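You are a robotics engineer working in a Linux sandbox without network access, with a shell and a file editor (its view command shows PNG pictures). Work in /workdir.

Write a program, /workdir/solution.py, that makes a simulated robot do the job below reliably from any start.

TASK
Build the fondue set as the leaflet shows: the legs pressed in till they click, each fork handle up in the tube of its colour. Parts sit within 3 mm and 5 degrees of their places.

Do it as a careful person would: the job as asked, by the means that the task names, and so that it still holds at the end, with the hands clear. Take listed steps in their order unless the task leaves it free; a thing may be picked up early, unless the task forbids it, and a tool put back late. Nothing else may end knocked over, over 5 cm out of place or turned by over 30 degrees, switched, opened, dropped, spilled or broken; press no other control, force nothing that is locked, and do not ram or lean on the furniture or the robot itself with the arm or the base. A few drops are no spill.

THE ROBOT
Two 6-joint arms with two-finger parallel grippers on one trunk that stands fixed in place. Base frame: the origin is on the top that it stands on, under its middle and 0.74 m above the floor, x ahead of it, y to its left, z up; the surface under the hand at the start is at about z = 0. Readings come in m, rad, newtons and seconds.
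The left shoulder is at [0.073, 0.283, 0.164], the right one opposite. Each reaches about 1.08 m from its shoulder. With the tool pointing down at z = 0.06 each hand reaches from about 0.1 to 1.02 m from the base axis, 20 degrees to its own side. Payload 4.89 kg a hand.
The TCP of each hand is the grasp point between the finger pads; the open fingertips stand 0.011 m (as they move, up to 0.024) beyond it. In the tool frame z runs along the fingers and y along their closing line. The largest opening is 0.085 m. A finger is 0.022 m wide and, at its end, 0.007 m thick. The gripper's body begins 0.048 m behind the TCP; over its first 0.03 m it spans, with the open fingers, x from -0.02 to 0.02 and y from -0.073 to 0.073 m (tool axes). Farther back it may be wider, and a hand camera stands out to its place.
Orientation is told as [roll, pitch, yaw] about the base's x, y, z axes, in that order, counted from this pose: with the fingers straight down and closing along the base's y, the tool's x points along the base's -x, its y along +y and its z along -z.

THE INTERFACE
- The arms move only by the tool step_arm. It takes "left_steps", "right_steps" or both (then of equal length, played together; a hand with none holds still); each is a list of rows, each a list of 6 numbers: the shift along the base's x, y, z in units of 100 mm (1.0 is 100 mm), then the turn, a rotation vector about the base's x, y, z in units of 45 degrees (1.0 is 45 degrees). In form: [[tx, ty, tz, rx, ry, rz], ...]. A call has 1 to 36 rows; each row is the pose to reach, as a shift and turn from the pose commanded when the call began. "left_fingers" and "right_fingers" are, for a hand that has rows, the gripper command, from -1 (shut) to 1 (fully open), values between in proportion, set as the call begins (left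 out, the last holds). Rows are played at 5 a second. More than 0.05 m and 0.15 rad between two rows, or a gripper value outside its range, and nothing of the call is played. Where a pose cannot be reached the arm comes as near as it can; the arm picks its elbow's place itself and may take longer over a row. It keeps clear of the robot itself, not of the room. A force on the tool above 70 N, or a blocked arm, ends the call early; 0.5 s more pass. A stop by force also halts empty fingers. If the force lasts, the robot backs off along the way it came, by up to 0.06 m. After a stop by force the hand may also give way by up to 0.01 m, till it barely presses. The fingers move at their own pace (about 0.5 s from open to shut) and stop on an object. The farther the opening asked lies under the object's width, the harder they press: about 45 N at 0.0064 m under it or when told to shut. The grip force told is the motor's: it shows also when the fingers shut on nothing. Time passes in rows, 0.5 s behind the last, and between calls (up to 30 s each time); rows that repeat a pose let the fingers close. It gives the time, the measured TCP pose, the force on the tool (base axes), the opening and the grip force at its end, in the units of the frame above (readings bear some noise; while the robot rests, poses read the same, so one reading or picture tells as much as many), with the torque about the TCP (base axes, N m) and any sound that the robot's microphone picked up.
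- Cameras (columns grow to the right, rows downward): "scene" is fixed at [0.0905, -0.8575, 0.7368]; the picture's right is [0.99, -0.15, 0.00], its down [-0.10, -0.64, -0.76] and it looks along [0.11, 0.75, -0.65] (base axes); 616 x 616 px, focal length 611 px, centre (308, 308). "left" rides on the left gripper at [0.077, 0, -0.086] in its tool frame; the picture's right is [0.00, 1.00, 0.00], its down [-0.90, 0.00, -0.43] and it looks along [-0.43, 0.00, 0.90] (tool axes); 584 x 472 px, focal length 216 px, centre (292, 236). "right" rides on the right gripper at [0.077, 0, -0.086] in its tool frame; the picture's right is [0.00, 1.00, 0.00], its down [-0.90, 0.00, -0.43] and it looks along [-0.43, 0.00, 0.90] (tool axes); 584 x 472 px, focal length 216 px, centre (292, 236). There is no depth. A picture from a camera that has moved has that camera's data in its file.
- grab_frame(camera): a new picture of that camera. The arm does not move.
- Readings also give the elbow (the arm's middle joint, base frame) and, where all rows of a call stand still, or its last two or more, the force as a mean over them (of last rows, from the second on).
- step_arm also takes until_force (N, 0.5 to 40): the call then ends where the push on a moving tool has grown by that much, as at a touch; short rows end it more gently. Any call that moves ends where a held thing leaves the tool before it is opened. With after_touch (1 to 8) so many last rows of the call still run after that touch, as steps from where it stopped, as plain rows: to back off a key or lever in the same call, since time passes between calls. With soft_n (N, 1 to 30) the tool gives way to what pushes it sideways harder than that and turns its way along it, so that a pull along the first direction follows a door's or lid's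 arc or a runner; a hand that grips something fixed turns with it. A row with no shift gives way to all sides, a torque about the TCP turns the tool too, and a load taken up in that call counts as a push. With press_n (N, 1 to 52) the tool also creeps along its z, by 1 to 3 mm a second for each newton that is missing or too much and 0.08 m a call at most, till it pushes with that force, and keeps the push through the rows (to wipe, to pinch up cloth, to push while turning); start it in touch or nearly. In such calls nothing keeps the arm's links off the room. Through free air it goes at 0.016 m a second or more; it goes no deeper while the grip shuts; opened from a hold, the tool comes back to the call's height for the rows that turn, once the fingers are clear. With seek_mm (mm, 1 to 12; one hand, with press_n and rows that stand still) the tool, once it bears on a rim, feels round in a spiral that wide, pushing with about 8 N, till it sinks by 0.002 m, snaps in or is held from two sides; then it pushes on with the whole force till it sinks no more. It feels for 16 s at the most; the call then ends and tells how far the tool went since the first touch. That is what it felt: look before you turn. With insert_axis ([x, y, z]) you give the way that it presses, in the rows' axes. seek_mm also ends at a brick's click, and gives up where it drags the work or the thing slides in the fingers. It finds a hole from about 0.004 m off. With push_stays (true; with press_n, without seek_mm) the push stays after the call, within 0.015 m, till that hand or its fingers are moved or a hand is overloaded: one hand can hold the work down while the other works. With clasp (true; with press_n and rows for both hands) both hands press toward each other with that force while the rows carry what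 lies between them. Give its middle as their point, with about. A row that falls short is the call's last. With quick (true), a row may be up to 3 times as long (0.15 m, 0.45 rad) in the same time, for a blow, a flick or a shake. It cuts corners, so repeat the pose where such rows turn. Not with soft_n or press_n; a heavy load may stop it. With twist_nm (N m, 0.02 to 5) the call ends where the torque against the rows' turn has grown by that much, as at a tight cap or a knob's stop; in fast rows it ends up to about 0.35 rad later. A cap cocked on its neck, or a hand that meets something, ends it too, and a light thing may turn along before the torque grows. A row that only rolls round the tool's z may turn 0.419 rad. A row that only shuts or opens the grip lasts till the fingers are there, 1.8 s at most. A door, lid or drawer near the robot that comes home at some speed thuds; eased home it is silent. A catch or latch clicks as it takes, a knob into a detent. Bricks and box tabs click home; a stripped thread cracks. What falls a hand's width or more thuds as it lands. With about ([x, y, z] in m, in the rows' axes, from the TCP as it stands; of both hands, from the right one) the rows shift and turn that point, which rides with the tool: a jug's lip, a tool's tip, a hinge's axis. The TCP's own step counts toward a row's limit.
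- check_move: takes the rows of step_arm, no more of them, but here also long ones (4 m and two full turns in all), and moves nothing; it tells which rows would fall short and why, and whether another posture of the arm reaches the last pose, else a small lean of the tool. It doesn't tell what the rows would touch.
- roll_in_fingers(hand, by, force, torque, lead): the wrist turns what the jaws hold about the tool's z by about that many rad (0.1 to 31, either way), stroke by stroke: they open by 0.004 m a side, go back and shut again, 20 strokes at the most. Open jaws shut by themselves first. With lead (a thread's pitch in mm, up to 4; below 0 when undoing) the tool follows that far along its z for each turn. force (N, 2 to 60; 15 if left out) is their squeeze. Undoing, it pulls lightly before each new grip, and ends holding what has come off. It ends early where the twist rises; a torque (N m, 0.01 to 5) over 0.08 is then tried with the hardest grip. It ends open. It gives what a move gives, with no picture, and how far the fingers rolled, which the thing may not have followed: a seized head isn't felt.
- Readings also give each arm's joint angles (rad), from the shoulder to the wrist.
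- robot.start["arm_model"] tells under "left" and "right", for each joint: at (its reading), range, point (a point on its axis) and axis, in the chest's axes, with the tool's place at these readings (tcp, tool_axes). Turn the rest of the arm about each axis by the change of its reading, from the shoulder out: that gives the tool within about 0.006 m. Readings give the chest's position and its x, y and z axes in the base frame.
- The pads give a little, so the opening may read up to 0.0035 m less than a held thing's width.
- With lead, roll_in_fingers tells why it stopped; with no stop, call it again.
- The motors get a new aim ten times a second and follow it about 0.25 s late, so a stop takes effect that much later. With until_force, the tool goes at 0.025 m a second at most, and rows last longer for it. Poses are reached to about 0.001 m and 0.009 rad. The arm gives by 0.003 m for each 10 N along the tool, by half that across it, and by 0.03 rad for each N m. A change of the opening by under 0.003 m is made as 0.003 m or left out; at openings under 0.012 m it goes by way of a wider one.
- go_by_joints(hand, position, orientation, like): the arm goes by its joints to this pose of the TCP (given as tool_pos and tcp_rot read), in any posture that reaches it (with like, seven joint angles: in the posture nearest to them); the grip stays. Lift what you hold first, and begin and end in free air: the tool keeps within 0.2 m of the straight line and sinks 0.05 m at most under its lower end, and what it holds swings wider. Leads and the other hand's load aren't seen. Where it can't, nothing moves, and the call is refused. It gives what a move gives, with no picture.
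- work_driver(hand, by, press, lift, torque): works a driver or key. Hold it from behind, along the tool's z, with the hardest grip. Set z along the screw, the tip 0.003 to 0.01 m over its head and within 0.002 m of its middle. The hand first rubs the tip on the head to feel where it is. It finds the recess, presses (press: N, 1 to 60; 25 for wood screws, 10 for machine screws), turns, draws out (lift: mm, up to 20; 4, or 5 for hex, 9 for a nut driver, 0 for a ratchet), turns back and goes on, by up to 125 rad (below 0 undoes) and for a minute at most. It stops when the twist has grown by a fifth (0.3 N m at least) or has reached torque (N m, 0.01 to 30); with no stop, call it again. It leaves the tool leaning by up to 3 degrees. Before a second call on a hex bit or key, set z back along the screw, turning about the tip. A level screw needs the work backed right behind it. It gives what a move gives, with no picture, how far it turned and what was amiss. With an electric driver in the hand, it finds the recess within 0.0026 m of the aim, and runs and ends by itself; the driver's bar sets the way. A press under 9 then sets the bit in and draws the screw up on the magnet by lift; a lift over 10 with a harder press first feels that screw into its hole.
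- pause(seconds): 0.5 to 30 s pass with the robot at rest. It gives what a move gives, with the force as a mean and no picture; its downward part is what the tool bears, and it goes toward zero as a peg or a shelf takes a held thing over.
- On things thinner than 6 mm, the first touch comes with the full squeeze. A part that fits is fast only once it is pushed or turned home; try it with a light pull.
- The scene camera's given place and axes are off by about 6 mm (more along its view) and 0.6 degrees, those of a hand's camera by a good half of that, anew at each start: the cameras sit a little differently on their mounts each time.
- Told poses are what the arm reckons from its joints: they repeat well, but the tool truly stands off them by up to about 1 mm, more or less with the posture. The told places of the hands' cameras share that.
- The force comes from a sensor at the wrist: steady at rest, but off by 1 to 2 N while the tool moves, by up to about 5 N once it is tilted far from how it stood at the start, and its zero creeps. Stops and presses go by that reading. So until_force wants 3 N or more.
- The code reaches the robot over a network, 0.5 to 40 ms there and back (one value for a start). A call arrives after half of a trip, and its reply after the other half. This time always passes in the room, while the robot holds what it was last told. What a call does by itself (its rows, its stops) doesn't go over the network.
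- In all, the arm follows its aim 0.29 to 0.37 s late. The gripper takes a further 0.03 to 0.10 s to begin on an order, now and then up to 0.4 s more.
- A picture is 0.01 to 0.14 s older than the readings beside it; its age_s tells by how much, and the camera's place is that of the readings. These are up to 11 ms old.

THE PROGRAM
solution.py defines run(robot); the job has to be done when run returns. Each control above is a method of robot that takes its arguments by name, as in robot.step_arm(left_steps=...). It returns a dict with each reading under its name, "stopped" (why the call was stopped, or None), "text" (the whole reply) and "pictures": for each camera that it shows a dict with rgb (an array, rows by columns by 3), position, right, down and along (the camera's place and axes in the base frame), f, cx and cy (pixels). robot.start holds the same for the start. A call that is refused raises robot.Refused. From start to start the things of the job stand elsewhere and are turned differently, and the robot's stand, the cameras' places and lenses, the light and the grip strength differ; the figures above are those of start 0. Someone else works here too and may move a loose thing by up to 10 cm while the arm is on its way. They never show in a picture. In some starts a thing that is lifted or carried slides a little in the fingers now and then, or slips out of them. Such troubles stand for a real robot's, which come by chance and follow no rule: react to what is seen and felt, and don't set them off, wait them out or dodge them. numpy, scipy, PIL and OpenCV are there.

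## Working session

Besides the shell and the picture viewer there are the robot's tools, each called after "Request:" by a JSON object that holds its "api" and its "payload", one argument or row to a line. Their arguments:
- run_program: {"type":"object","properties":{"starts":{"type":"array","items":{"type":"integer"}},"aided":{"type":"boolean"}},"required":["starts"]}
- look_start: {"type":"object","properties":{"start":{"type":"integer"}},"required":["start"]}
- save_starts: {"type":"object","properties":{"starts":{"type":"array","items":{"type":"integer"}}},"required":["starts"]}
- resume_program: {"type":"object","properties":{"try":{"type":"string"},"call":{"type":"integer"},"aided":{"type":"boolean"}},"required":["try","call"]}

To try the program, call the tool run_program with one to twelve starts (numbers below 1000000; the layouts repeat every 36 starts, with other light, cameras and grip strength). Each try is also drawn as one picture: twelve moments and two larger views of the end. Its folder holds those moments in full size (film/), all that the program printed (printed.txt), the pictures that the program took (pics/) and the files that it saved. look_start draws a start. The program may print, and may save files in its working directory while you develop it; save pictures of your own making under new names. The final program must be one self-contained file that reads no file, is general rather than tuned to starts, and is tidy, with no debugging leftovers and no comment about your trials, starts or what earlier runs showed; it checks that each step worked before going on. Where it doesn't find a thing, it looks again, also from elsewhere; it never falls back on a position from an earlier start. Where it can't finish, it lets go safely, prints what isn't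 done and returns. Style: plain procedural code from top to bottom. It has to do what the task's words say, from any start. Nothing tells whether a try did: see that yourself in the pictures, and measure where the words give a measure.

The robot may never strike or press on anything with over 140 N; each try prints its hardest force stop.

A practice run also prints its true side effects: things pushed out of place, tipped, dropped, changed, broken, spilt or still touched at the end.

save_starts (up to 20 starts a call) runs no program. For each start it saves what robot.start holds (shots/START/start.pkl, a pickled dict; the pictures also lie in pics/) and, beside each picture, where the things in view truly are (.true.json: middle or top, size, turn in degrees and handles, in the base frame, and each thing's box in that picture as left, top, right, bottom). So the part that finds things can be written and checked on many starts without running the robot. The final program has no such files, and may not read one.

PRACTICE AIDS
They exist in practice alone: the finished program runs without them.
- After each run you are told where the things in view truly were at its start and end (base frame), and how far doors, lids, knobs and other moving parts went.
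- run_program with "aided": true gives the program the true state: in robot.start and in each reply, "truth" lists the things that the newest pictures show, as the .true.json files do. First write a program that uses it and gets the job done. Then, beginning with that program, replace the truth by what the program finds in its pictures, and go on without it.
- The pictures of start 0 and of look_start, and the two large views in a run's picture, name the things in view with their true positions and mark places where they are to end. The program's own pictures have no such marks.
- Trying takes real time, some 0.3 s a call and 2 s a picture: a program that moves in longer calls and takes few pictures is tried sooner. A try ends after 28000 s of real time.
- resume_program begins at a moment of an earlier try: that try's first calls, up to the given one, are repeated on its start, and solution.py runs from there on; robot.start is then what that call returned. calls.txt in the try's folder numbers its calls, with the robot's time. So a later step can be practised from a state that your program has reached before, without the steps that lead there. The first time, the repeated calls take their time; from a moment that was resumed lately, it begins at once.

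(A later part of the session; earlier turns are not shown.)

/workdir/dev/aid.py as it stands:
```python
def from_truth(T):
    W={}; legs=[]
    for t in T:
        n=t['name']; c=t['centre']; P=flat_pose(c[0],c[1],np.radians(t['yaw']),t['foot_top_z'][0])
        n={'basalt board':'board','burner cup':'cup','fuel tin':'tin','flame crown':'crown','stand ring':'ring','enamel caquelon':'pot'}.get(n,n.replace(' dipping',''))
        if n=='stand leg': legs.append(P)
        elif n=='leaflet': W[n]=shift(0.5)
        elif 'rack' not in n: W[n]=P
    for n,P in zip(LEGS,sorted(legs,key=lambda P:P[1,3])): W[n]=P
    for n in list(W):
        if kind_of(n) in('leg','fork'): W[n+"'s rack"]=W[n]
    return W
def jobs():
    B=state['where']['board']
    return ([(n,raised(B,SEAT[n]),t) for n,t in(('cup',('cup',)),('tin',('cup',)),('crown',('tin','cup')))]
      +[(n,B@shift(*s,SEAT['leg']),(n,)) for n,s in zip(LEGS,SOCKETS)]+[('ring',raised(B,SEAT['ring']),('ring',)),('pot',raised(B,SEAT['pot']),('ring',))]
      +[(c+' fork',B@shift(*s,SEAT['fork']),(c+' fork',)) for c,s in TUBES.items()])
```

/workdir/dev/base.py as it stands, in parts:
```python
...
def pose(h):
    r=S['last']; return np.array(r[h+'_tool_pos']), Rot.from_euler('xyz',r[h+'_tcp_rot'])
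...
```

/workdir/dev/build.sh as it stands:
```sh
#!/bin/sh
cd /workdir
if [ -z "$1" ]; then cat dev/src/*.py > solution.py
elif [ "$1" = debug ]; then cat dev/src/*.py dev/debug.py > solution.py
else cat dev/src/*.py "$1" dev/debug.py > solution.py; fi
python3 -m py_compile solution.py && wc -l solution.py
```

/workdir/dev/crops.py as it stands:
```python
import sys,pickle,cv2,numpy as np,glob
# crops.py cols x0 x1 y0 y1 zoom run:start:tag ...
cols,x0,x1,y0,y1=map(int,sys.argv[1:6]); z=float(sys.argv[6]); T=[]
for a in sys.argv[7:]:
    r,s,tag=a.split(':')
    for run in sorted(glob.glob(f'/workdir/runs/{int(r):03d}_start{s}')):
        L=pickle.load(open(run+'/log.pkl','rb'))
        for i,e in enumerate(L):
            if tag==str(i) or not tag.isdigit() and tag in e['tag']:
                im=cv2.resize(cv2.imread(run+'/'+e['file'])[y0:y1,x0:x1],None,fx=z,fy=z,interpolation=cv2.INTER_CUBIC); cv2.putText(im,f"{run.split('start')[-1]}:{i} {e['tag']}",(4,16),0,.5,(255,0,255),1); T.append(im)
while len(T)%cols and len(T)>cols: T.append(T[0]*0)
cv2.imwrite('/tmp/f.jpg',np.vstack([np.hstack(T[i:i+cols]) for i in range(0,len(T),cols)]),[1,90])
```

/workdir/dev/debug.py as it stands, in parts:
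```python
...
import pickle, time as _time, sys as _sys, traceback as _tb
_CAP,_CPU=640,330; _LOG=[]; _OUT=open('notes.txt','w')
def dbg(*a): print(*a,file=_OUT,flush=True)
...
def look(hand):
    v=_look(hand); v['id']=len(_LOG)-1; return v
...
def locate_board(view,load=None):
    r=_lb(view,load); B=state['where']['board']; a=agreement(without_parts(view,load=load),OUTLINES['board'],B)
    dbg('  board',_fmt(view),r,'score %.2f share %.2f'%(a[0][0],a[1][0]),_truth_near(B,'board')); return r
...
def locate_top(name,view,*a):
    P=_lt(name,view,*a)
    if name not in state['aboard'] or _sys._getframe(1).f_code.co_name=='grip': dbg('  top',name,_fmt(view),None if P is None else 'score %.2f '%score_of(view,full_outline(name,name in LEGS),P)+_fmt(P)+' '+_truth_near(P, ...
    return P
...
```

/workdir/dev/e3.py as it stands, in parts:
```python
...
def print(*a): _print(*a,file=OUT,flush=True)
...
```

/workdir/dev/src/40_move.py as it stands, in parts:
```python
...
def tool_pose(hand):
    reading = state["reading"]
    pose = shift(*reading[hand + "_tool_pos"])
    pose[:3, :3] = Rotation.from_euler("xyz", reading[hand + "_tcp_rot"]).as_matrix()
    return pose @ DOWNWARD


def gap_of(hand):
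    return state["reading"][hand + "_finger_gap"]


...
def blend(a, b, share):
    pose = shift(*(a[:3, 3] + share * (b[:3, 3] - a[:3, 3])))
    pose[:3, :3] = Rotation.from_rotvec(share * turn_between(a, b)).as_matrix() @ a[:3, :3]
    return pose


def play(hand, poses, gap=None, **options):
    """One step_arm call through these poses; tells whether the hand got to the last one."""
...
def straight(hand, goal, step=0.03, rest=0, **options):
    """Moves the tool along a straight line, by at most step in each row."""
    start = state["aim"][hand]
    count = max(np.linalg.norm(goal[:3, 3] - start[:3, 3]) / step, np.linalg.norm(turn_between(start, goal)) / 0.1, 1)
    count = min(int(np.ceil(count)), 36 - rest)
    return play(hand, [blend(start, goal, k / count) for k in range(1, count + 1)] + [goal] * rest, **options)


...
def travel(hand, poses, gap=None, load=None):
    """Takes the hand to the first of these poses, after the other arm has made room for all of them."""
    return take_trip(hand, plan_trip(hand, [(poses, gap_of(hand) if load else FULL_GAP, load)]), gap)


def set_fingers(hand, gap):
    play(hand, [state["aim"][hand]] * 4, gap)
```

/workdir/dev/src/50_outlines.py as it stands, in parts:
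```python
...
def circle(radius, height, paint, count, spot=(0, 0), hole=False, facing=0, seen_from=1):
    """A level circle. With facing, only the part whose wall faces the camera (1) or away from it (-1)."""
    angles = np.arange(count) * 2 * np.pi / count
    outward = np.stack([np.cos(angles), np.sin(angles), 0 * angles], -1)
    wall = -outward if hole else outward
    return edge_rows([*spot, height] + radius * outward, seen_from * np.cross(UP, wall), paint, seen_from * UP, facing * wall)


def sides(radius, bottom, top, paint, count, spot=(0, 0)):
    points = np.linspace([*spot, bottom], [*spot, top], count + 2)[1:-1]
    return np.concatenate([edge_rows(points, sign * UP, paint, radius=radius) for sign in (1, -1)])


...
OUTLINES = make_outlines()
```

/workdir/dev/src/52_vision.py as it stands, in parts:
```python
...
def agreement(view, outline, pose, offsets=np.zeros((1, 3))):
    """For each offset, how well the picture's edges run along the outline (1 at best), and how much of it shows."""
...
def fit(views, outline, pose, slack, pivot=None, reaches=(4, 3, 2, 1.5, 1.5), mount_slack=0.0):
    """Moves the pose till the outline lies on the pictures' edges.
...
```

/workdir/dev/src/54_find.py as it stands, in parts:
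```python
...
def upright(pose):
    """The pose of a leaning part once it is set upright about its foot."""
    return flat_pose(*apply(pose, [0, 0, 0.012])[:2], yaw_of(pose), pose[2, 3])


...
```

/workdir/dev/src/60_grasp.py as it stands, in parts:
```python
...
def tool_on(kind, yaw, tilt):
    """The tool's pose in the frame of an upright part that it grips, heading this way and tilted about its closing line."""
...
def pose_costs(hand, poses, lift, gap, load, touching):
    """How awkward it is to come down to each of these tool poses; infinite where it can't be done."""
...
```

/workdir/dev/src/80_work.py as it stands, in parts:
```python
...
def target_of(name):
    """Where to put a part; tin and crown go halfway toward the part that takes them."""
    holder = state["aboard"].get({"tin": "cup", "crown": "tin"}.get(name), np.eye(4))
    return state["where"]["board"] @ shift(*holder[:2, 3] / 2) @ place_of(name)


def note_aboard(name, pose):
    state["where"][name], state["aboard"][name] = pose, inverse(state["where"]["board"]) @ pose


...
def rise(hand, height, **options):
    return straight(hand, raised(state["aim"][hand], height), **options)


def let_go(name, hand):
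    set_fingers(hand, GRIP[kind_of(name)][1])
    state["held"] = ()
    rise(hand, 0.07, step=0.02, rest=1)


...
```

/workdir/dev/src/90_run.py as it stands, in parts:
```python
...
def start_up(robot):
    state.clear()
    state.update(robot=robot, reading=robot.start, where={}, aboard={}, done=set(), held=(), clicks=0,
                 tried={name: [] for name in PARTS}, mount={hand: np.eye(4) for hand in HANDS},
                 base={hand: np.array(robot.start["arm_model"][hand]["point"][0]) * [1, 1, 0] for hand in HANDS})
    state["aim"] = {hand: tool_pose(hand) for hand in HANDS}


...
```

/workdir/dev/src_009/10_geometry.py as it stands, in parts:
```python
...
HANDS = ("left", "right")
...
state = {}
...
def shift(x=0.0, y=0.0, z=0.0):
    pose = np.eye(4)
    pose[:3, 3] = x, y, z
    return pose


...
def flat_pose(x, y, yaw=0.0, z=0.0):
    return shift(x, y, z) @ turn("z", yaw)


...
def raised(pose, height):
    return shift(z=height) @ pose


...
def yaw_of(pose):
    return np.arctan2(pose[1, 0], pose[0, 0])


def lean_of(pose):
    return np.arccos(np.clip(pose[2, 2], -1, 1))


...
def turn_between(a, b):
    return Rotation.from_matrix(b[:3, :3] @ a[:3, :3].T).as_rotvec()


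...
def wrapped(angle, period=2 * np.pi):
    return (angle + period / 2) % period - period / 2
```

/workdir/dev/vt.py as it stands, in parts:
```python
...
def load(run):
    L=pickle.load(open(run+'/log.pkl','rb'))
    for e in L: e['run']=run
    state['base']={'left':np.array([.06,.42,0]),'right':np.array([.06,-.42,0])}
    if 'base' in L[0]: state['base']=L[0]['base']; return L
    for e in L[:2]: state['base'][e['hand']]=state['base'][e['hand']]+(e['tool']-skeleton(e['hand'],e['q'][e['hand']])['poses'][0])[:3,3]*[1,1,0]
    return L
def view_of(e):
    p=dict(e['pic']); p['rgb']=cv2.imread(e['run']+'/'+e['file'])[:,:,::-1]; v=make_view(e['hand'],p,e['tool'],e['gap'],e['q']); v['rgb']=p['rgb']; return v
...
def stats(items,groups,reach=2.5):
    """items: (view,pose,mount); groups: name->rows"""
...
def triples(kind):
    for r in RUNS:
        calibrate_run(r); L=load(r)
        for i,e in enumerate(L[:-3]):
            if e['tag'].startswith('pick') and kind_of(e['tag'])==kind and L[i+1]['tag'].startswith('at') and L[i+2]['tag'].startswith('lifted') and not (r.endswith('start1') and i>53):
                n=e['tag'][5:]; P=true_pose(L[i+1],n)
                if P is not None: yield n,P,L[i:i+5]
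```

```bash
cd /workdir; sed -n 218,228p runs/010_start36/calls.txt | cut -c1-160; cat > dev/mk_resume.py <<'E'
"""mk_resume.py RUNDIR CALL : prints python that restores the state logged at the last picture up to that call"""
import sys,pickle,base64
L=pickle.load(open(sys.argv[1]+'/log.pkl','rb')); e=[e for e in L if e['call']<=int(sys.argv[2])][-1]
d={k:e[k] for k in('base','mount','where','aboard')}
print(f'''
import pickle,base64
def restore(robot):
    class R: start=dict(robot.start,arm_model={{h:{{"point":[[0,0,0]]}} for h in HANDS}})
    start_up(R); state['robot']=robot; state.update(pickle.loads(base64.b64decode({base64.b64encode(pickle.dumps(d))!r})))
    state['done']=set(state['aboard'])
''')
E
cat > /tmp/e6_body.py <<'E'
def leanvec(P,T): return np.degrees([P[:3,2]@T[:3,0],P[:3,2]@T[:3,1]])
def settle(hand,goal):
    for k in range(4):
        m=tool_pose(hand); err=np.degrees(np.linalg.norm(turn_between(m,goal)[:2]))
        if err<0.15: break
        state['aim'][hand]=blend(state['aim'][hand],m,0.5)
        play(hand,[goal]*3)
    return k
def run(robot):
    restore(robot); name='green fork'; hand='left'; rng=np.random.default_rng(1)
    note_aboard(name,target_of(name)); let_go(name,hand)
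    for trial in range(44):
        v=look(hand); locate_board(v); pose=locate_top(name,v,target_of(name))
        t=[t for t in _LOG[-1]['truth'] if t['name'].startswith('green')][0]
        if pose is None: dbg('R none'); continue
        F=flat_pose(0,0,yaw_of(state['aim'][hand]))
        dbg('R   result tilt',t['tilt'],'yaw',t['yaw'],'lean in tool',np.round(leanvec(pose,F),2))
        up=lean_of(pose)<0.025
        heads=np.radians(rng.uniform(-180,180,30)) if up else np.arctan2(pose[1,2],pose[0,2])+np.array([1,-1])*np.pi/2
        base=upright(pose) if not up else shift(*(pose@shift(z=.17)-shift(z=.17))[:2,3],0.016)
        picks=np.array([flat_pose(*base[:2,3],h,0.016)@tool_on('fork',0,0) for h in heads])
        c=pose_costs(hand,picks,0.07,0.034,None,(name,)); pick=picks[np.argmin(c+rng.uniform(0,1,len(c)))]
        travel(hand,[raised(pick,0.07),pick],0.034)
        straight(hand,pick,step=0.01,rest=2)
        fine=trial%4>=2
        if fine: settle(hand,pick)
        seen=locate_top(name,look(hand),target_of(name)); T0=tool_pose(hand)
        set_fingers(hand,0.0); T1=tool_pose(hand)
        if up:
            rise(hand,0.01); straight(hand,raised(pick,-0.008),step=0.002,until_force=5)
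            if fine: settle(hand,shift(z=tool_pose(hand)[2,3]-pick[2,3])@pick)
        T2=tool_pose(hand); F=flat_pose(0,0,yaw_of(pick)); Fz=state['reading'][hand+'_contact_force']
        if trial%2:
            play(hand,[state['aim'][hand]]*6,0.016); g=gap_of(hand)
        else: g=0
        T3=tool_pose(hand)
        dbg('R',trial,'UP  ' if up else 'LEAN','fine' if fine else 'raw ','staged %.4f'%g,'seen',None if seen is None else np.round(leanvec(seen,F),2),'tool lean',*[np.round(-leanvec(T,F),2) for T in (T0,T1,T2,T3)],Fz,'head-fork %.0f'%wrapped(np.degrees(yaw_of(pick))-t['yaw'],180))
        let_go(name,hand)
E
python3 dev/mk_resume.py runs/010_start36 223 > dev/e6.py; cat /tmp/e6_body.py >> dev/e6.py; sed -i 's/^_CAP,_CPU=640,330/_CAP,_CPU=int(globals().get("CAP",520)),330/' dev/debug.py; echo 'CAP=900' >> dev/e6.py; sh dev/build.sh dev/e6.py
```

```text
218 423.7 s step_arm
219 423.7 s grab_frame
220 425.6 s step_arm
221 425.6 s grab_frame
222 427.0 s step_arm
223 434.2 s step_arm
224 435.9 s step_arm
225 437.6 s step_arm
226 437.7 s grab_frame
227 442.7 s step_arm
228 442.7 s grab_frame
1495 solution.py
```

Request:
{"api": "resume_program", "payload": {
  "try": "010_start36",
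  "call": 223,
  "aided": true
}}

```text
start 36: the program ran to its end; ended at 1121 s after 434 calls; force stops 0; side effects: none; picture: runs/011_start36/film.png
truly, at the start (base frame, m): basalt board middle [0.359, -0.024, 0.036], turned -90.0 degrees; burner cup middle [0.209, -0.418, 0.012], turned 70.0 degrees; fuel tin middle [0.125, 0.031, 0.016], turned -59.0 degrees; flame crown middle [0.114, -0.153, 0.009], turned -116.0 degrees; stand ring middle [0.443, 0.234, 0.005], turned -90.0 degrees; enamel caquelon middle [0.377, -0.283, 0.035], turned -98.0 degrees; green dipping fork middle [0.315, 0.384, 0.101], turned -73.0 degrees; blue dipping fork middle [0.367, 0.401, 0.101], turned -73.0 degrees; yellow dipping fork middle [0.42, 0.417, 0.101], turned -73.0 degrees; red dipping fork middle [0.473, 0.433, 0.101], turned -73.0 degrees; stand leg middle [0.177, 0.284, 0.057], turned 124.0 degrees; stand leg middle [0.207, 0.238, 0.057], turned 124.0 degrees; stand leg middle [0.238, 0.192, 0.057], turned 124.0 degrees; leaflet middle [0.596, -0.134, 0.133], turned -86.0 degrees; fork rack middle [0.394, 0.409, 0.016], turned 17.0 degrees; leg rack middle [0.207, 0.238, 0.016], turned -56.0 degrees
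truly, at the end (base frame, m): basalt board middle [0.359, -0.024, 0.036], turned -90.0 degrees; stand ring middle [0.359, -0.024, 0.109], turned -90.0 degrees; enamel caquelon middle [0.361, -0.024, 0.137], turned -88.0 degrees; green dipping fork middle [0.431, 0.081, 0.109], turned -135.0 degrees; blue dipping fork middle [0.368, 0.401, 0.101], turned -73.0 degrees; yellow dipping fork middle [0.42, 0.417, 0.101], turned -73.0 degrees; red dipping fork middle [0.473, 0.433, 0.101], turned -73.0 degrees; stand leg middle [0.326, -0.081, 0.065], turned 78.0 degrees; stand leg middle [0.327, 0.033, 0.065], turned 144.0 degrees; stand leg middle [0.425, -0.024, 0.065], turned 90.0 degrees; leaflet middle [0.596, -0.134, 0.133], turned -86.0 degrees; leg rack middle [0.208, 0.237, 0.016], turned -56.0 degrees; fork rack middle [0.394, 0.409, 0.016], turned 17.0 degrees
```

```bash
cd /workdir; grep "^R" runs/011_start36/notes.txt | tail -n +2 | paste - - | sed 's/R   result/=>/; s/tool lean/T/; s/lean in tool//; s/  */ /g; s/\[ /[/g' | cut -c3-220
```

```text
0 LEAN raw staged 0.0000 seen [0.26 2.85] T [-0.34 0.11] [-0.34 -0. ] [-0.34 -0. ] [-0.34 -0. ] [-0.4, -1.1, 1.3] head-fork -32	=> tilt 0 yaw -133.0 [0.52 -0.41]
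1 UP raw staged 0.0165 seen [0.7 -0.31] T [0.29 0. ] [0.29 0. ] [0.29 0. ] [-0.11 -0.29] [0.2, -0.2, 0.1] head-fork -52	=> tilt 1 yaw -133.0 [1.33 -0.45]
2 UP fine staged 0.0000 seen [0.89 1.13] T [-0. -0.23] [-0.23 0.63] [-0. 0.11] [-0. 0.11] [5.2, 0.0, -2.0] head-fork 41	=> tilt 3 yaw -133.0 [-2.49 -0.89]
3 LEAN fine staged 0.0165 seen [0.14 2.92] T [0.23 0. ] [0.23 0. ] [0.23 0. ] [0.23 0. ] [0.0, 0.0, -0.2] head-fork -29	=> tilt 3 yaw -133.0 [-2.67 0.6 ]
4 LEAN raw staged 0.0000 seen [0.41 -3.03] T [0. 0.23] [-0.4 -0.11] [-0.4 -0.11] [-0.4 -0.11] [1.0, -0.5, 0.6] head-fork 49	=> tilt 3 yaw -134.0 [-2.73 -0.98]
5 LEAN raw staged 0.0165 seen [0.29 3.28] T [0.17 0.23] [0.17 0.23] [0.17 0.23] [0.17 0.23] [-0.4, -1.1, -0.1] head-fork -21	=> tilt 0 yaw -134.0 [0.22 -0.39]
6 UP fine staged 0.0000 seen [0.7 0.1] T [-0.11 -0. ] [-0.11 -0. ] [0.11 -0.17] [0.11 -0.17] [1.1, -0.7, -0.4] head-fork 60	=> tilt 2 yaw -134.0 [-0.28 2.77]
7 LEAN fine staged 0.0165 seen [-0.13 2.8 ] T [0.11 -0.17] [0.11 -0.17] [0.11 -0.17] [0.11 -0.17] [0.3, -0.3, 0.0] head-fork 66	=> tilt 4 yaw -134.0 [-2.86 -0.52]
8 LEAN raw staged 0.0000 seen [-3.07 3.28] T [-0. -0.] [-0. -0.] [-0. -0.] [-0. -0.] [0.4, -0.2, 0.5] head-fork -14	=> tilt 4 yaw -135.0 [0.36 3.2 ]
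9 LEAN raw staged 0.0165 seen [-3.76 3.25] T [-0.11 0. ] [-0.11 0. ] [-0.11 0. ] [-0.11 0.11] [0.3, -0.6, 0.8] head-fork -19	=> tilt 3 yaw -136.0 [3.06 -0.82]
10 LEAN fine staged 0.0000 seen [0.11 2.95] T [-0. 0.4] [-0. 0.29] [-0. 0.29] [-0. 0.29] [0.0, -0.4, -0.6] head-fork 57	=> tilt 1 yaw -136.0 [0.32 -0.37]
11 UP fine staged 0.0165 seen [0.37 -0.13] T [0.11 -0.11] [0.11 -0.17] [-0. -0.11] [-0. -0.11] [-0.2, -0.4, 0.7] head-fork 46	=> tilt 4 yaw -137.0 [-2.52 2.5 ]
12 LEAN raw staged 0.0000 seen [1.42 3.22] T [-0.11 -0.11] [-0.11 -0.11] [-0.11 -0.11] [-0.11 -0.11] [0.5, 0.0, 0.0] head-fork -87	=> tilt 1 yaw -137.0 [0.46 0.44]
13 UP raw staged 0.0165 seen [0.41 0.5 ] T [-0.12 0.23] [-0.12 0.23] [-0.12 0.23] [-0.12 0.23] [0.4, 0.0, 1.1] head-fork 71	=> tilt 3 yaw -138.0 [-2.78 0.55]
14 LEAN fine staged 0.0000 seen [0.24 2.99] T [-0.11 -0.06] [-0.11 0. ] [-0.11 0. ] [-0.11 0. ] [0.7, 0.0, 0.4] head-fork -29	=> tilt 4 yaw -138.0 [-2.79 0.97]
15 LEAN fine staged 0.0165 seen [0.36 -3.16] T [0.17 -0.17] [0.17 -0.17] [0.17 -0.17] [0.17 -0.17] [-0.2, -0.5, 0.7] head-fork 42	=> tilt 1 yaw -137.0 [0.44 -0.11]
16 UP raw staged 0.0000 seen [0.4 -0.41] T [-0.12 -0.11] [-0.12 -0.11] [0.17 0.12] [0.17 0.12] [0.0, -1.0, 0.5] head-fork -51	=> tilt 3 yaw -136.0 [-1.17 2.59]
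17 LEAN raw staged 0.0165 seen [-0.09 2.85] T [-0.23 -0.11] [0.17 0.06] [0.17 0.06] [0.17 0.06] [0.4, -0.4, 0.0] head-fork -27	=> tilt 1 yaw -136.0 [0.32 -1.29]
18 UP fine staged 0.0000 seen [1.42 -0.67] T [-0. -0.] [-0. -0.11] [0.11 -0. ] [0.11 -0. ] [0.4, -0.4, 0.5] head-fork -80	=> tilt 3 yaw -136.0 [3.21 0.42]
19 LEAN fine staged 0.0165 seen [0.23 -2.83] T [0.11 0. ] [0.11 0. ] [0.11 0. ] [0.11 0. ] [-0.2, -0.6, 0.2] head-fork 18	=> tilt 2 yaw -136.0 [-2.07 -0.39]
20 LEAN raw staged 0.0000 seen [0.36 -2.37] T [-0.11 0. ] [-0.11 0. ] [-0.11 0. ] [-0.11 0. ] [0.2, 0.1, 0.4] head-fork -61	=> tilt 4 yaw -135.0 [-2.86 0.35]
21 LEAN raw staged 0.0165 seen [0.23 -3.1 ] T [-0.06 -0.11] [-0.06 -0.23] [-0.06 -0.23] [-0.06 -0.23] [0.3, -0.6, 0.1] head-fork 20	=> tilt 0 yaw -135.0 [-0.05 0.64]
22 UP fine staged 0.0000 seen [1.01 -0.44] T [-0.12 0.17] [-0. -0.11] [-0.12 0.11] [-0.12 0.11] [1.0, 0.1, -0.2] head-fork -26	=> tilt 1 yaw -135.0 [0.15 0.09]
23 UP fine staged 0.0165 seen [0.23 -0. ] T [-0. 0.29] [-0. 0.29] [-0. -0.11] [-0. -0.11] [1.4, -0.2, -0.5] head-fork -50	=> tilt 0 yaw -135.0 [1.13 -0.06]
24 UP raw staged 0.0000 seen [1.09 -0.15] T [0. -0.11] [0. -0.11] [0. -0.11] [0. -0.11] [-0.1, 0.1, 0.2] head-fork -46	=> tilt 3 yaw -135.0 [-0.96 2. ]
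25 LEAN raw staged 0.0165 seen [0.2 2.28] T [-0.11 -0.11] [-0.11 0. ] [-0.11 0. ] [-0.11 0. ] [0.3, 0.2, 0.8] head-fork -20	=> tilt 4 yaw -135.0 [-2.91 0.46]
26 LEAN fine staged 0.0000 seen [0.37 -3.13] T [-0. 0.11] [-0. 0.11] [-0. 0.11] [-0. 0.11] [0.1, -0.4, 1.0] head-fork 61	=> tilt 3 yaw -135.0 [-1.04 -2.1 ]
27 LEAN fine staged 0.0165 seen [-2.9 2.66] T [0.11 -0. ] [0.11 -0. ] [0.11 -0. ] [0.11 -0. ] [0.5, 0.1, 0.0] head-fork 34	=> tilt 4 yaw -136.0 [3.52 -0.01]
28 LEAN raw staged 0.0000 seen [-2.5 3.24] T [0.11 0. ] [0.11 0. ] [0.11 0. ] [0.11 0. ] [0.8, 0.1, 0.2] head-fork -55	=> tilt 4 yaw -135.0 [-0.12 3.36]
29 LEAN raw staged 0.0165 seen [0.19 3.22] T [-0.12 -0.17] [-0.11 -0.17] [-0.11 -0.17] [-0.11 -0.17] [0.3, -0.8, 0.2] head-fork -54	=> tilt 3 yaw -132.0 [-2.56 -0.61]
30 LEAN fine staged 0.0000 seen [0.29 -2.73] T [-0. -0.] [-0.12 -0.11] [-0.12 -0.11] [-0.12 -0.11] [-0.2, -0.7, 0.8] head-fork 47	=> tilt 3 yaw -132.0 [-0.57 -2.07]
31 LEAN fine staged 0.0165 seen [-0. -2.25] T [-0. -0.11] [0. -0.17] [0. -0.17] [-0.4 0.17] [-0.3, -0.3, 0.1] head-fork 31	=> tilt 4 yaw -132.0 [-3.45 -0.35]
32 LEAN raw staged 0.0000 seen [0.47 3.42] T [0.12 0.17] [0.12 0.17] [0.12 0.17] [0.12 0.17] [0.7, 0.2, 0.6] head-fork -53	=> tilt 0 yaw -133.0 [0.77 -0.65]
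33 UP raw staged 0.0165 seen [1.23 -0.16] T [-0.12 0.11] [-0.12 0.11] [-0.23 0.11] [-0.17 0.12] [-0.1, -0.3, 0.3] head-fork 82	=> tilt 1 yaw -132.0 [1.05 -0.58]
34 UP fine staged 0.0000 seen [1.23 -0.42] T [0.23 0.17] [0.23 0.06] [-0.11 -0.06] [-0.11 -0.06] [-0.2, -1.6, 2.2] head-fork 75	=> tilt 4 yaw -133.0 [-2.86 -0.06]
35 LEAN fine staged 0.0165 seen [0.17 3.13] T [0.11 -0.23] [0.12 -0.11] [0.12 -0.11] [0.12 -0.11] [0.1, -0.2, 0.7] head-fork -13	=> tilt 3 yaw -133.0 [-0.44 -3.08]
36 LEAN raw staged 0.0000 seen [0.54 3.3 ] T [-0.17 0.23] [-0.23 0.23] [-0.23 0.23] [-0.23 0.23] [0.5, -0.6, -0.7] head-fork -21	=> tilt 3 yaw -134.0 [3.21 -0.03]
37 LEAN raw staged 0.0165 seen [0.75 2.83] T [-0. -0.] [-0. -0.] [-0. -0.] [-0. -0.] [0.4, 0.0, 1.2] head-fork 69	=> tilt 2 yaw -134.0 [2.5 0.07]
38 LEAN fine staged 0.0000 seen [0.23 -2.05] T [0.11 -0.23] [0.11 -0.23] [0.11 -0.23] [0.11 -0.23] [-0.2, -0.7, -0.7] head-fork -19	=> tilt 4 yaw -134.0 [1.69 -2.63]
39 LEAN fine staged 0.0165 seen [-3.08 3.13] T [0. 0.29] [0. 0.29] [0. 0.29] [0. 0.29] [-0.3, -0.9, 0.4] head-fork 14	=> tilt 3 yaw -134.0 [2.62 2.05]
40 LEAN raw staged 0.0000 seen [-3.45 3.2 ] T [-0. 0.11] [-0. 0.11] [-0. 0.11] [-0. 0.11] [0.4, -0.3, 0.0] head-fork -38	=> tilt 4 yaw -134.0 [-1.77 2.35]
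41 LEAN raw staged 0.0165 seen [-2.65 3.2 ] T [0.11 -0.12] [0.12 -0.11] [0.12 -0.11] [0.12 -0.11] [0.3, -0.5, 1.1] head-fork -1	=> tilt 2 yaw -135.0 [-2.26 0.54]
42 LEAN fine staged 0.0000 seen [1.49 -2.32] T [0.29 -0.29] [0.29 -0.29] [0.29 -0.29] [0.29 -0.29] [0.5, -0.5, -0.6] head-fork 76	=> tilt 4 yaw -135.0 [-0.8 -3.06]
43 LEAN fine staged 0.0165 seen [-2.26 3.48] T [-0.06 -0.11] [-0.06 0. ] [-0.06 0. ] [-0.06 0. ] [0.2, -0.1, 0.8] head-fork 62	
```

```bash
cd /workdir
cat > /tmp/t16.py <<'E'
exec(open('/workdir/dev/vt.py').read())
I={'hover':{},'at':{}}
for kind in ('fork',):
  for n,P,E in triples(kind):
    t=min([t for t in E[1]['truth'] if t['name'].endswith('fork')],key=lambda t:np.linalg.norm(t['centre'][:2]-P[:2,3]))
    if t['tilt'] or lean_of(E[1]['tool'])<3.1: continue
    v=view_of(E[2]); Q=fit([v],OUTLINES['fork hole'],shift(*P[:2,3],0.008),[.003,.003,0,0,0,0])
    if agreement(v,OUTLINES['fork hole'],Q)[0][0]<.8: continue
    for k,e in zip(I,E): I[k].setdefault(n.split()[0],[]).append((view_of(e),Q,dict(state['mount'])))
for k in I:
    A=sum(I[k].values(),[]); print(k,len(A))
    stats(A,{'top far':circle(.0062,.1844,'any',32,facing=-1),'top far dark':circle(.0062,.1844,'dark',32,facing=-1),'low':circle(.0053,.115,'any',20,facing=1),'sides lo':sides(.0059,.12,.145,'any',5),'sides hi':sides(.0059,.155,.182,'any',5),'shaft':sides(.0017,.035,.11,'any',6),'hole':circle(.0035,.024,'dark',14,facing=1)})
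    for c in I[k]: stats(I[k][c],{c+' top':circle(.0062,.1844,c,32,facing=-1),c+' topdark':circle(.0062,.1844,'dark',32,facing=-1),c+' low':circle(.0053,.115,c,20,facing=1),c+' sides':sides(.0059,.12,.182,c,8)})
E
OPENBLAS_NUM_THREADS=1 python3 /tmp/t16.py; python3 dev/crops.py 6 250 335 190 370 3.3 11:36:0 11:36:1 11:36:2 11:36:3 11:36:16 11:36:17
```

```text
hover 20
top far              n=  336 fnd=1.00 bias=-0.55px dr=-0.14 dz=-0.87 mad=0.37 agree=0.60 p10=0.04
top far dark         n=  336 fnd=0.89 bias=-0.62px dr=-0.18 dz=-0.89 mad=0.35 agree=0.62 p10=-0.01
low                  n=  189 fnd=1.00 bias= 0.20px dr= 0.14 dz=-0.38 mad=0.24 agree=0.70 p10=0.51
sides lo             n=  200 fnd=1.00 bias=-0.02px dr=-0.03 dz=-0.00 mad=0.33 agree=0.84 p10=0.74
sides hi             n=  200 fnd=1.00 bias= 0.27px dr= 0.24 dz= 0.00 mad=0.34 agree=0.87 p10=0.75
shaft                n=  240 fnd=1.00 bias= 0.10px dr= 0.15 dz= 0.00 mad=0.36 agree=0.48 p10=0.14
hole                 n=  139 fnd=1.00 bias=-0.17px dr=-0.20 dz= 0.29 mad=0.16 agree=0.91 p10=0.88
red top              n=  101 fnd=1.00 bias=-0.72px dr=-0.15 dz=-1.09 mad=0.31 agree=0.83 p10=0.71
red topdark          n=  101 fnd=1.00 bias=-0.72px dr=-0.15 dz=-1.09 mad=0.31 agree=0.76 p10=0.63
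red low              n=   57 fnd=1.00 bias= 0.25px dr=-0.02 dz=-1.20 mad=0.32 agree=0.77 p10=0.68
red sides            n=   96 fnd=1.00 bias= 0.05px dr= 0.10 dz=-0.00 mad=0.39 agree=0.88 p10=0.86
green top            n=   85 fnd=1.00 bias=-0.60px dr=-0.29 dz=-0.60 mad=0.33 agree=0.64 p10=0.43
green topdark        n=   85 fnd=1.00 bias=-0.60px dr=-0.29 dz=-0.60 mad=0.33 agree=0.76 p10=0.62
green sides          n=   80 fnd=0.94 bias= 0.15px dr= 0.14 dz=-0.00 mad=0.41 agree=0.43 p10=0.35
blue top             n=   84 fnd=1.00 bias=-0.40px dr=-0.20 dz=-0.52 mad=0.38 agree=0.92 p10=0.89
blue topdark         n=   84 fnd=1.00 bias=-0.40px dr=-0.20 dz=-0.52 mad=0.38 agree=0.77 p10=0.69
blue low             n=   47 fnd=0.19 bias= 0.29px dr= 0.08 dz=-0.89 mad=0.16 agree=0.06 p10=0.00
blue sides           n=   80 fnd=0.94 bias= 0.18px dr= 0.18 dz= 0.00 mad=0.23 agree=0.65 p10=0.54
yellow top           n=   66 fnd=1.00 bias=-0.39px dr=-0.04 dz=-0.73 mad=0.36 agree=0.86 p10=0.83
yellow topdark       n=   66 fnd=0.45 bias=-0.67px dr=-0.19 dz=-0.81 mad=0.20 agree=0.02 p10=-0.05
yellow low           n=   38 fnd=1.00 bias= 0.24px dr= 0.33 dz= 0.26 mad=0.33 agree=0.73 p10=0.69
yellow sides         n=   64 fnd=1.00 bias= 0.09px dr= 0.10 dz= 0.00 mad=0.33 agree=0.86 p10=0.83
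at 20
top far              n=  336 fnd=0.91 bias=-0.90px dr=-0.24 dz=-0.35 mad=0.55 agree=0.58 p10=0.17
top far dark         n=  336 fnd=0.89 bias=-0.97px dr=-0.18 dz=-0.46 mad=0.51 agree=0.57 p10=0.19
low                  n=  189 fnd=1.00 bias= 0.43px dr= 0.32 dz=-0.03 mad=0.34 agree=0.75 p10=0.51
sides lo             n=  200 fnd=1.00 bias= 0.20px dr= 0.11 dz= 0.00 mad=0.62 agree=0.85 p10=0.74
sides hi             n=  200 fnd=0.97 bias= 0.59px dr= 0.29 dz= 0.00 mad=0.91 agree=0.82 p10=0.54
shaft                n=  240 fnd=1.00 bias= 0.01px dr= 0.02 dz= 0.00 mad=0.37 agree=0.60 p10=0.34
hole                 n=  139 fnd=0.90 bias=-0.09px dr=-0.05 dz= 0.32 mad=0.19 agree=0.84 p10=0.79
red top              n=  101 fnd=0.91 bias=-0.76px dr=-0.10 dz=-0.43 mad=0.39 agree=0.24 p10=0.12
red topdark          n=  101 fnd=0.92 bias=-0.77px dr=-0.10 dz=-0.44 mad=0.39 agree=0.72 p10=0.52
red low              n=   57 fnd=1.00 bias= 0.38px dr= 0.27 dz=-0.07 mad=0.23 agree=0.85 p10=0.80
red sides            n=   96 fnd=0.99 bias= 0.56px dr= 0.36 dz=-0.00 mad=0.57 agree=0.74 p10=0.61
green top            n=   84 fnd=0.67 bias=-1.08px dr=-0.40 dz=-0.33 mad=0.57 agree=0.03 p10=0.01
green topdark        n=   84 fnd=0.86 bias=-1.21px dr=-0.41 dz=-0.40 mad=0.62 agree=0.48 p10=0.19
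green low            n=   47 fnd=0.74 bias= 0.43px dr= 0.13 dz=-0.63 mad=0.38 agree=0.22 p10=0.10
green sides          n=   80 fnd=0.74 bias= 0.78px dr= 0.72 dz=-0.00 mad=0.51 agree=0.30 p10=0.18
blue top             n=   84 fnd=0.90 bias=-0.94px dr=-0.46 dz=-0.12 mad=0.60 agree=0.63 p10=0.40
blue topdark         n=   84 fnd=0.89 bias=-0.97px dr=-0.42 dz=-0.19 mad=0.50 agree=0.56 p10=0.21
blue low             n=   47 fnd=0.85 bias= 0.36px dr= 0.28 dz= 0.00 mad=0.24 agree=0.39 p10=0.19
blue sides           n=   80 fnd=0.85 bias= 0.57px dr= 0.40 dz= 0.00 mad=0.65 agree=0.47 p10=0.37
yellow top           n=   67 fnd=0.87 bias=-1.07px dr=-0.02 dz=-0.75 mad=0.68 agree=0.37 p10=0.23
yellow topdark       n=   67 fnd=0.87 bias=-1.07px dr=-0.02 dz=-0.75 mad=0.68 agree=0.49 p10=0.25
yellow low           n=   38 fnd=1.00 bias= 0.33px dr=-0.30 dz=-1.28 mad=0.49 agree=0.81 p10=0.79
yellow sides         n=   64 fnd=1.00 bias= 0.38px dr= 0.16 dz= 0.00 mad=0.77 agree=0.73 p10=0.67
```

View /tmp/f.jpg

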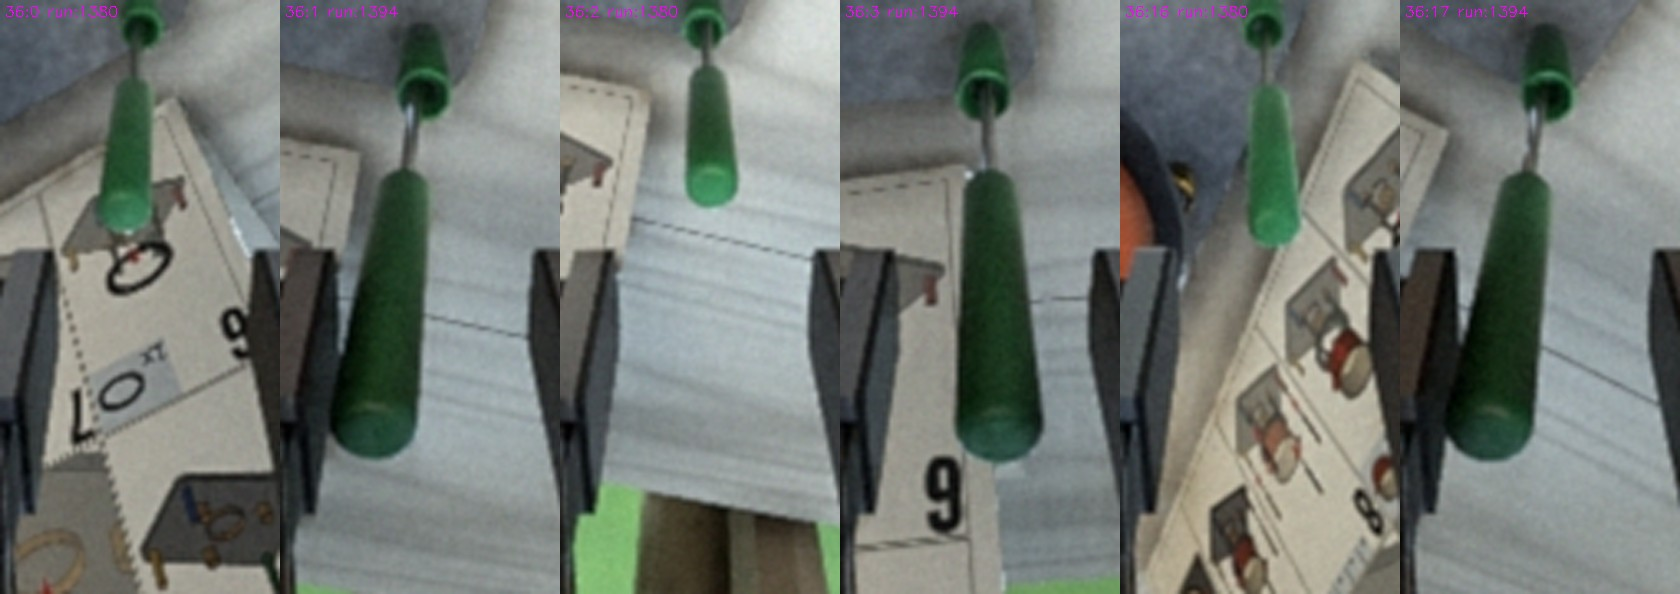

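```bash
cd /workdir; ls dev dev/src runs; wc -l dev/src/*; cat dev/build.sh
```

```text
dev:
aid.py
base.py
build.sh
crops.py
debug.py
e1.py
e2.py
e3.py
e4.py
e5.py
e6.py
layouts.py
measure.py
mk_resume.py
n.sh
s.py
show.py
sim.py
src
src_009
vt.py

dev/src:
10_geometry.py
15_parts.py
20_arm.py
30_plan.py
40_move.py
50_outlines.py
52_vision.py
54_find.py
60_grasp.py
70_survey.py
80_work.py
90_run.py

runs:
002_start0
003_start18
004_start16
005_start16
006_start0
006_start1
006_start13
006_start2
006_start4
006_start9
007_start1
008_start36
008_start37
008_start38
008_start39
008_start40
008_start41
008_start42
008_start43
008_start44
008_start45
008_start46
008_start47
009_start36
009_start40
010_start36
010_start37
010_start38
010_start39
011_start36
   84 dev/src/10_geometry.py
   63 dev/src/15_parts.py
  131 dev/src/20_arm.py
  124 dev/src/30_plan.py
   78 dev/src/40_move.py
   88 dev/src/50_outlines.py
  179 dev/src/52_vision.py
  198 dev/src/54_find.py
  102 dev/src/60_grasp.py
   52 dev/src/70_survey.py
  198 dev/src/80_work.py
   63 dev/src/90_run.py
 1360 total
#!/bin/sh
cd /workdir
if [ -z "$1" ]; then cat dev/src/*.py > solution.py
elif [ "$1" = debug ]; then cat dev/src/*.py dev/debug.py > solution.py
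else cat dev/src/*.py "$1" dev/debug.py > solution.py; fi
python3 -m py_compile solution.py && wc -l solution.py
```

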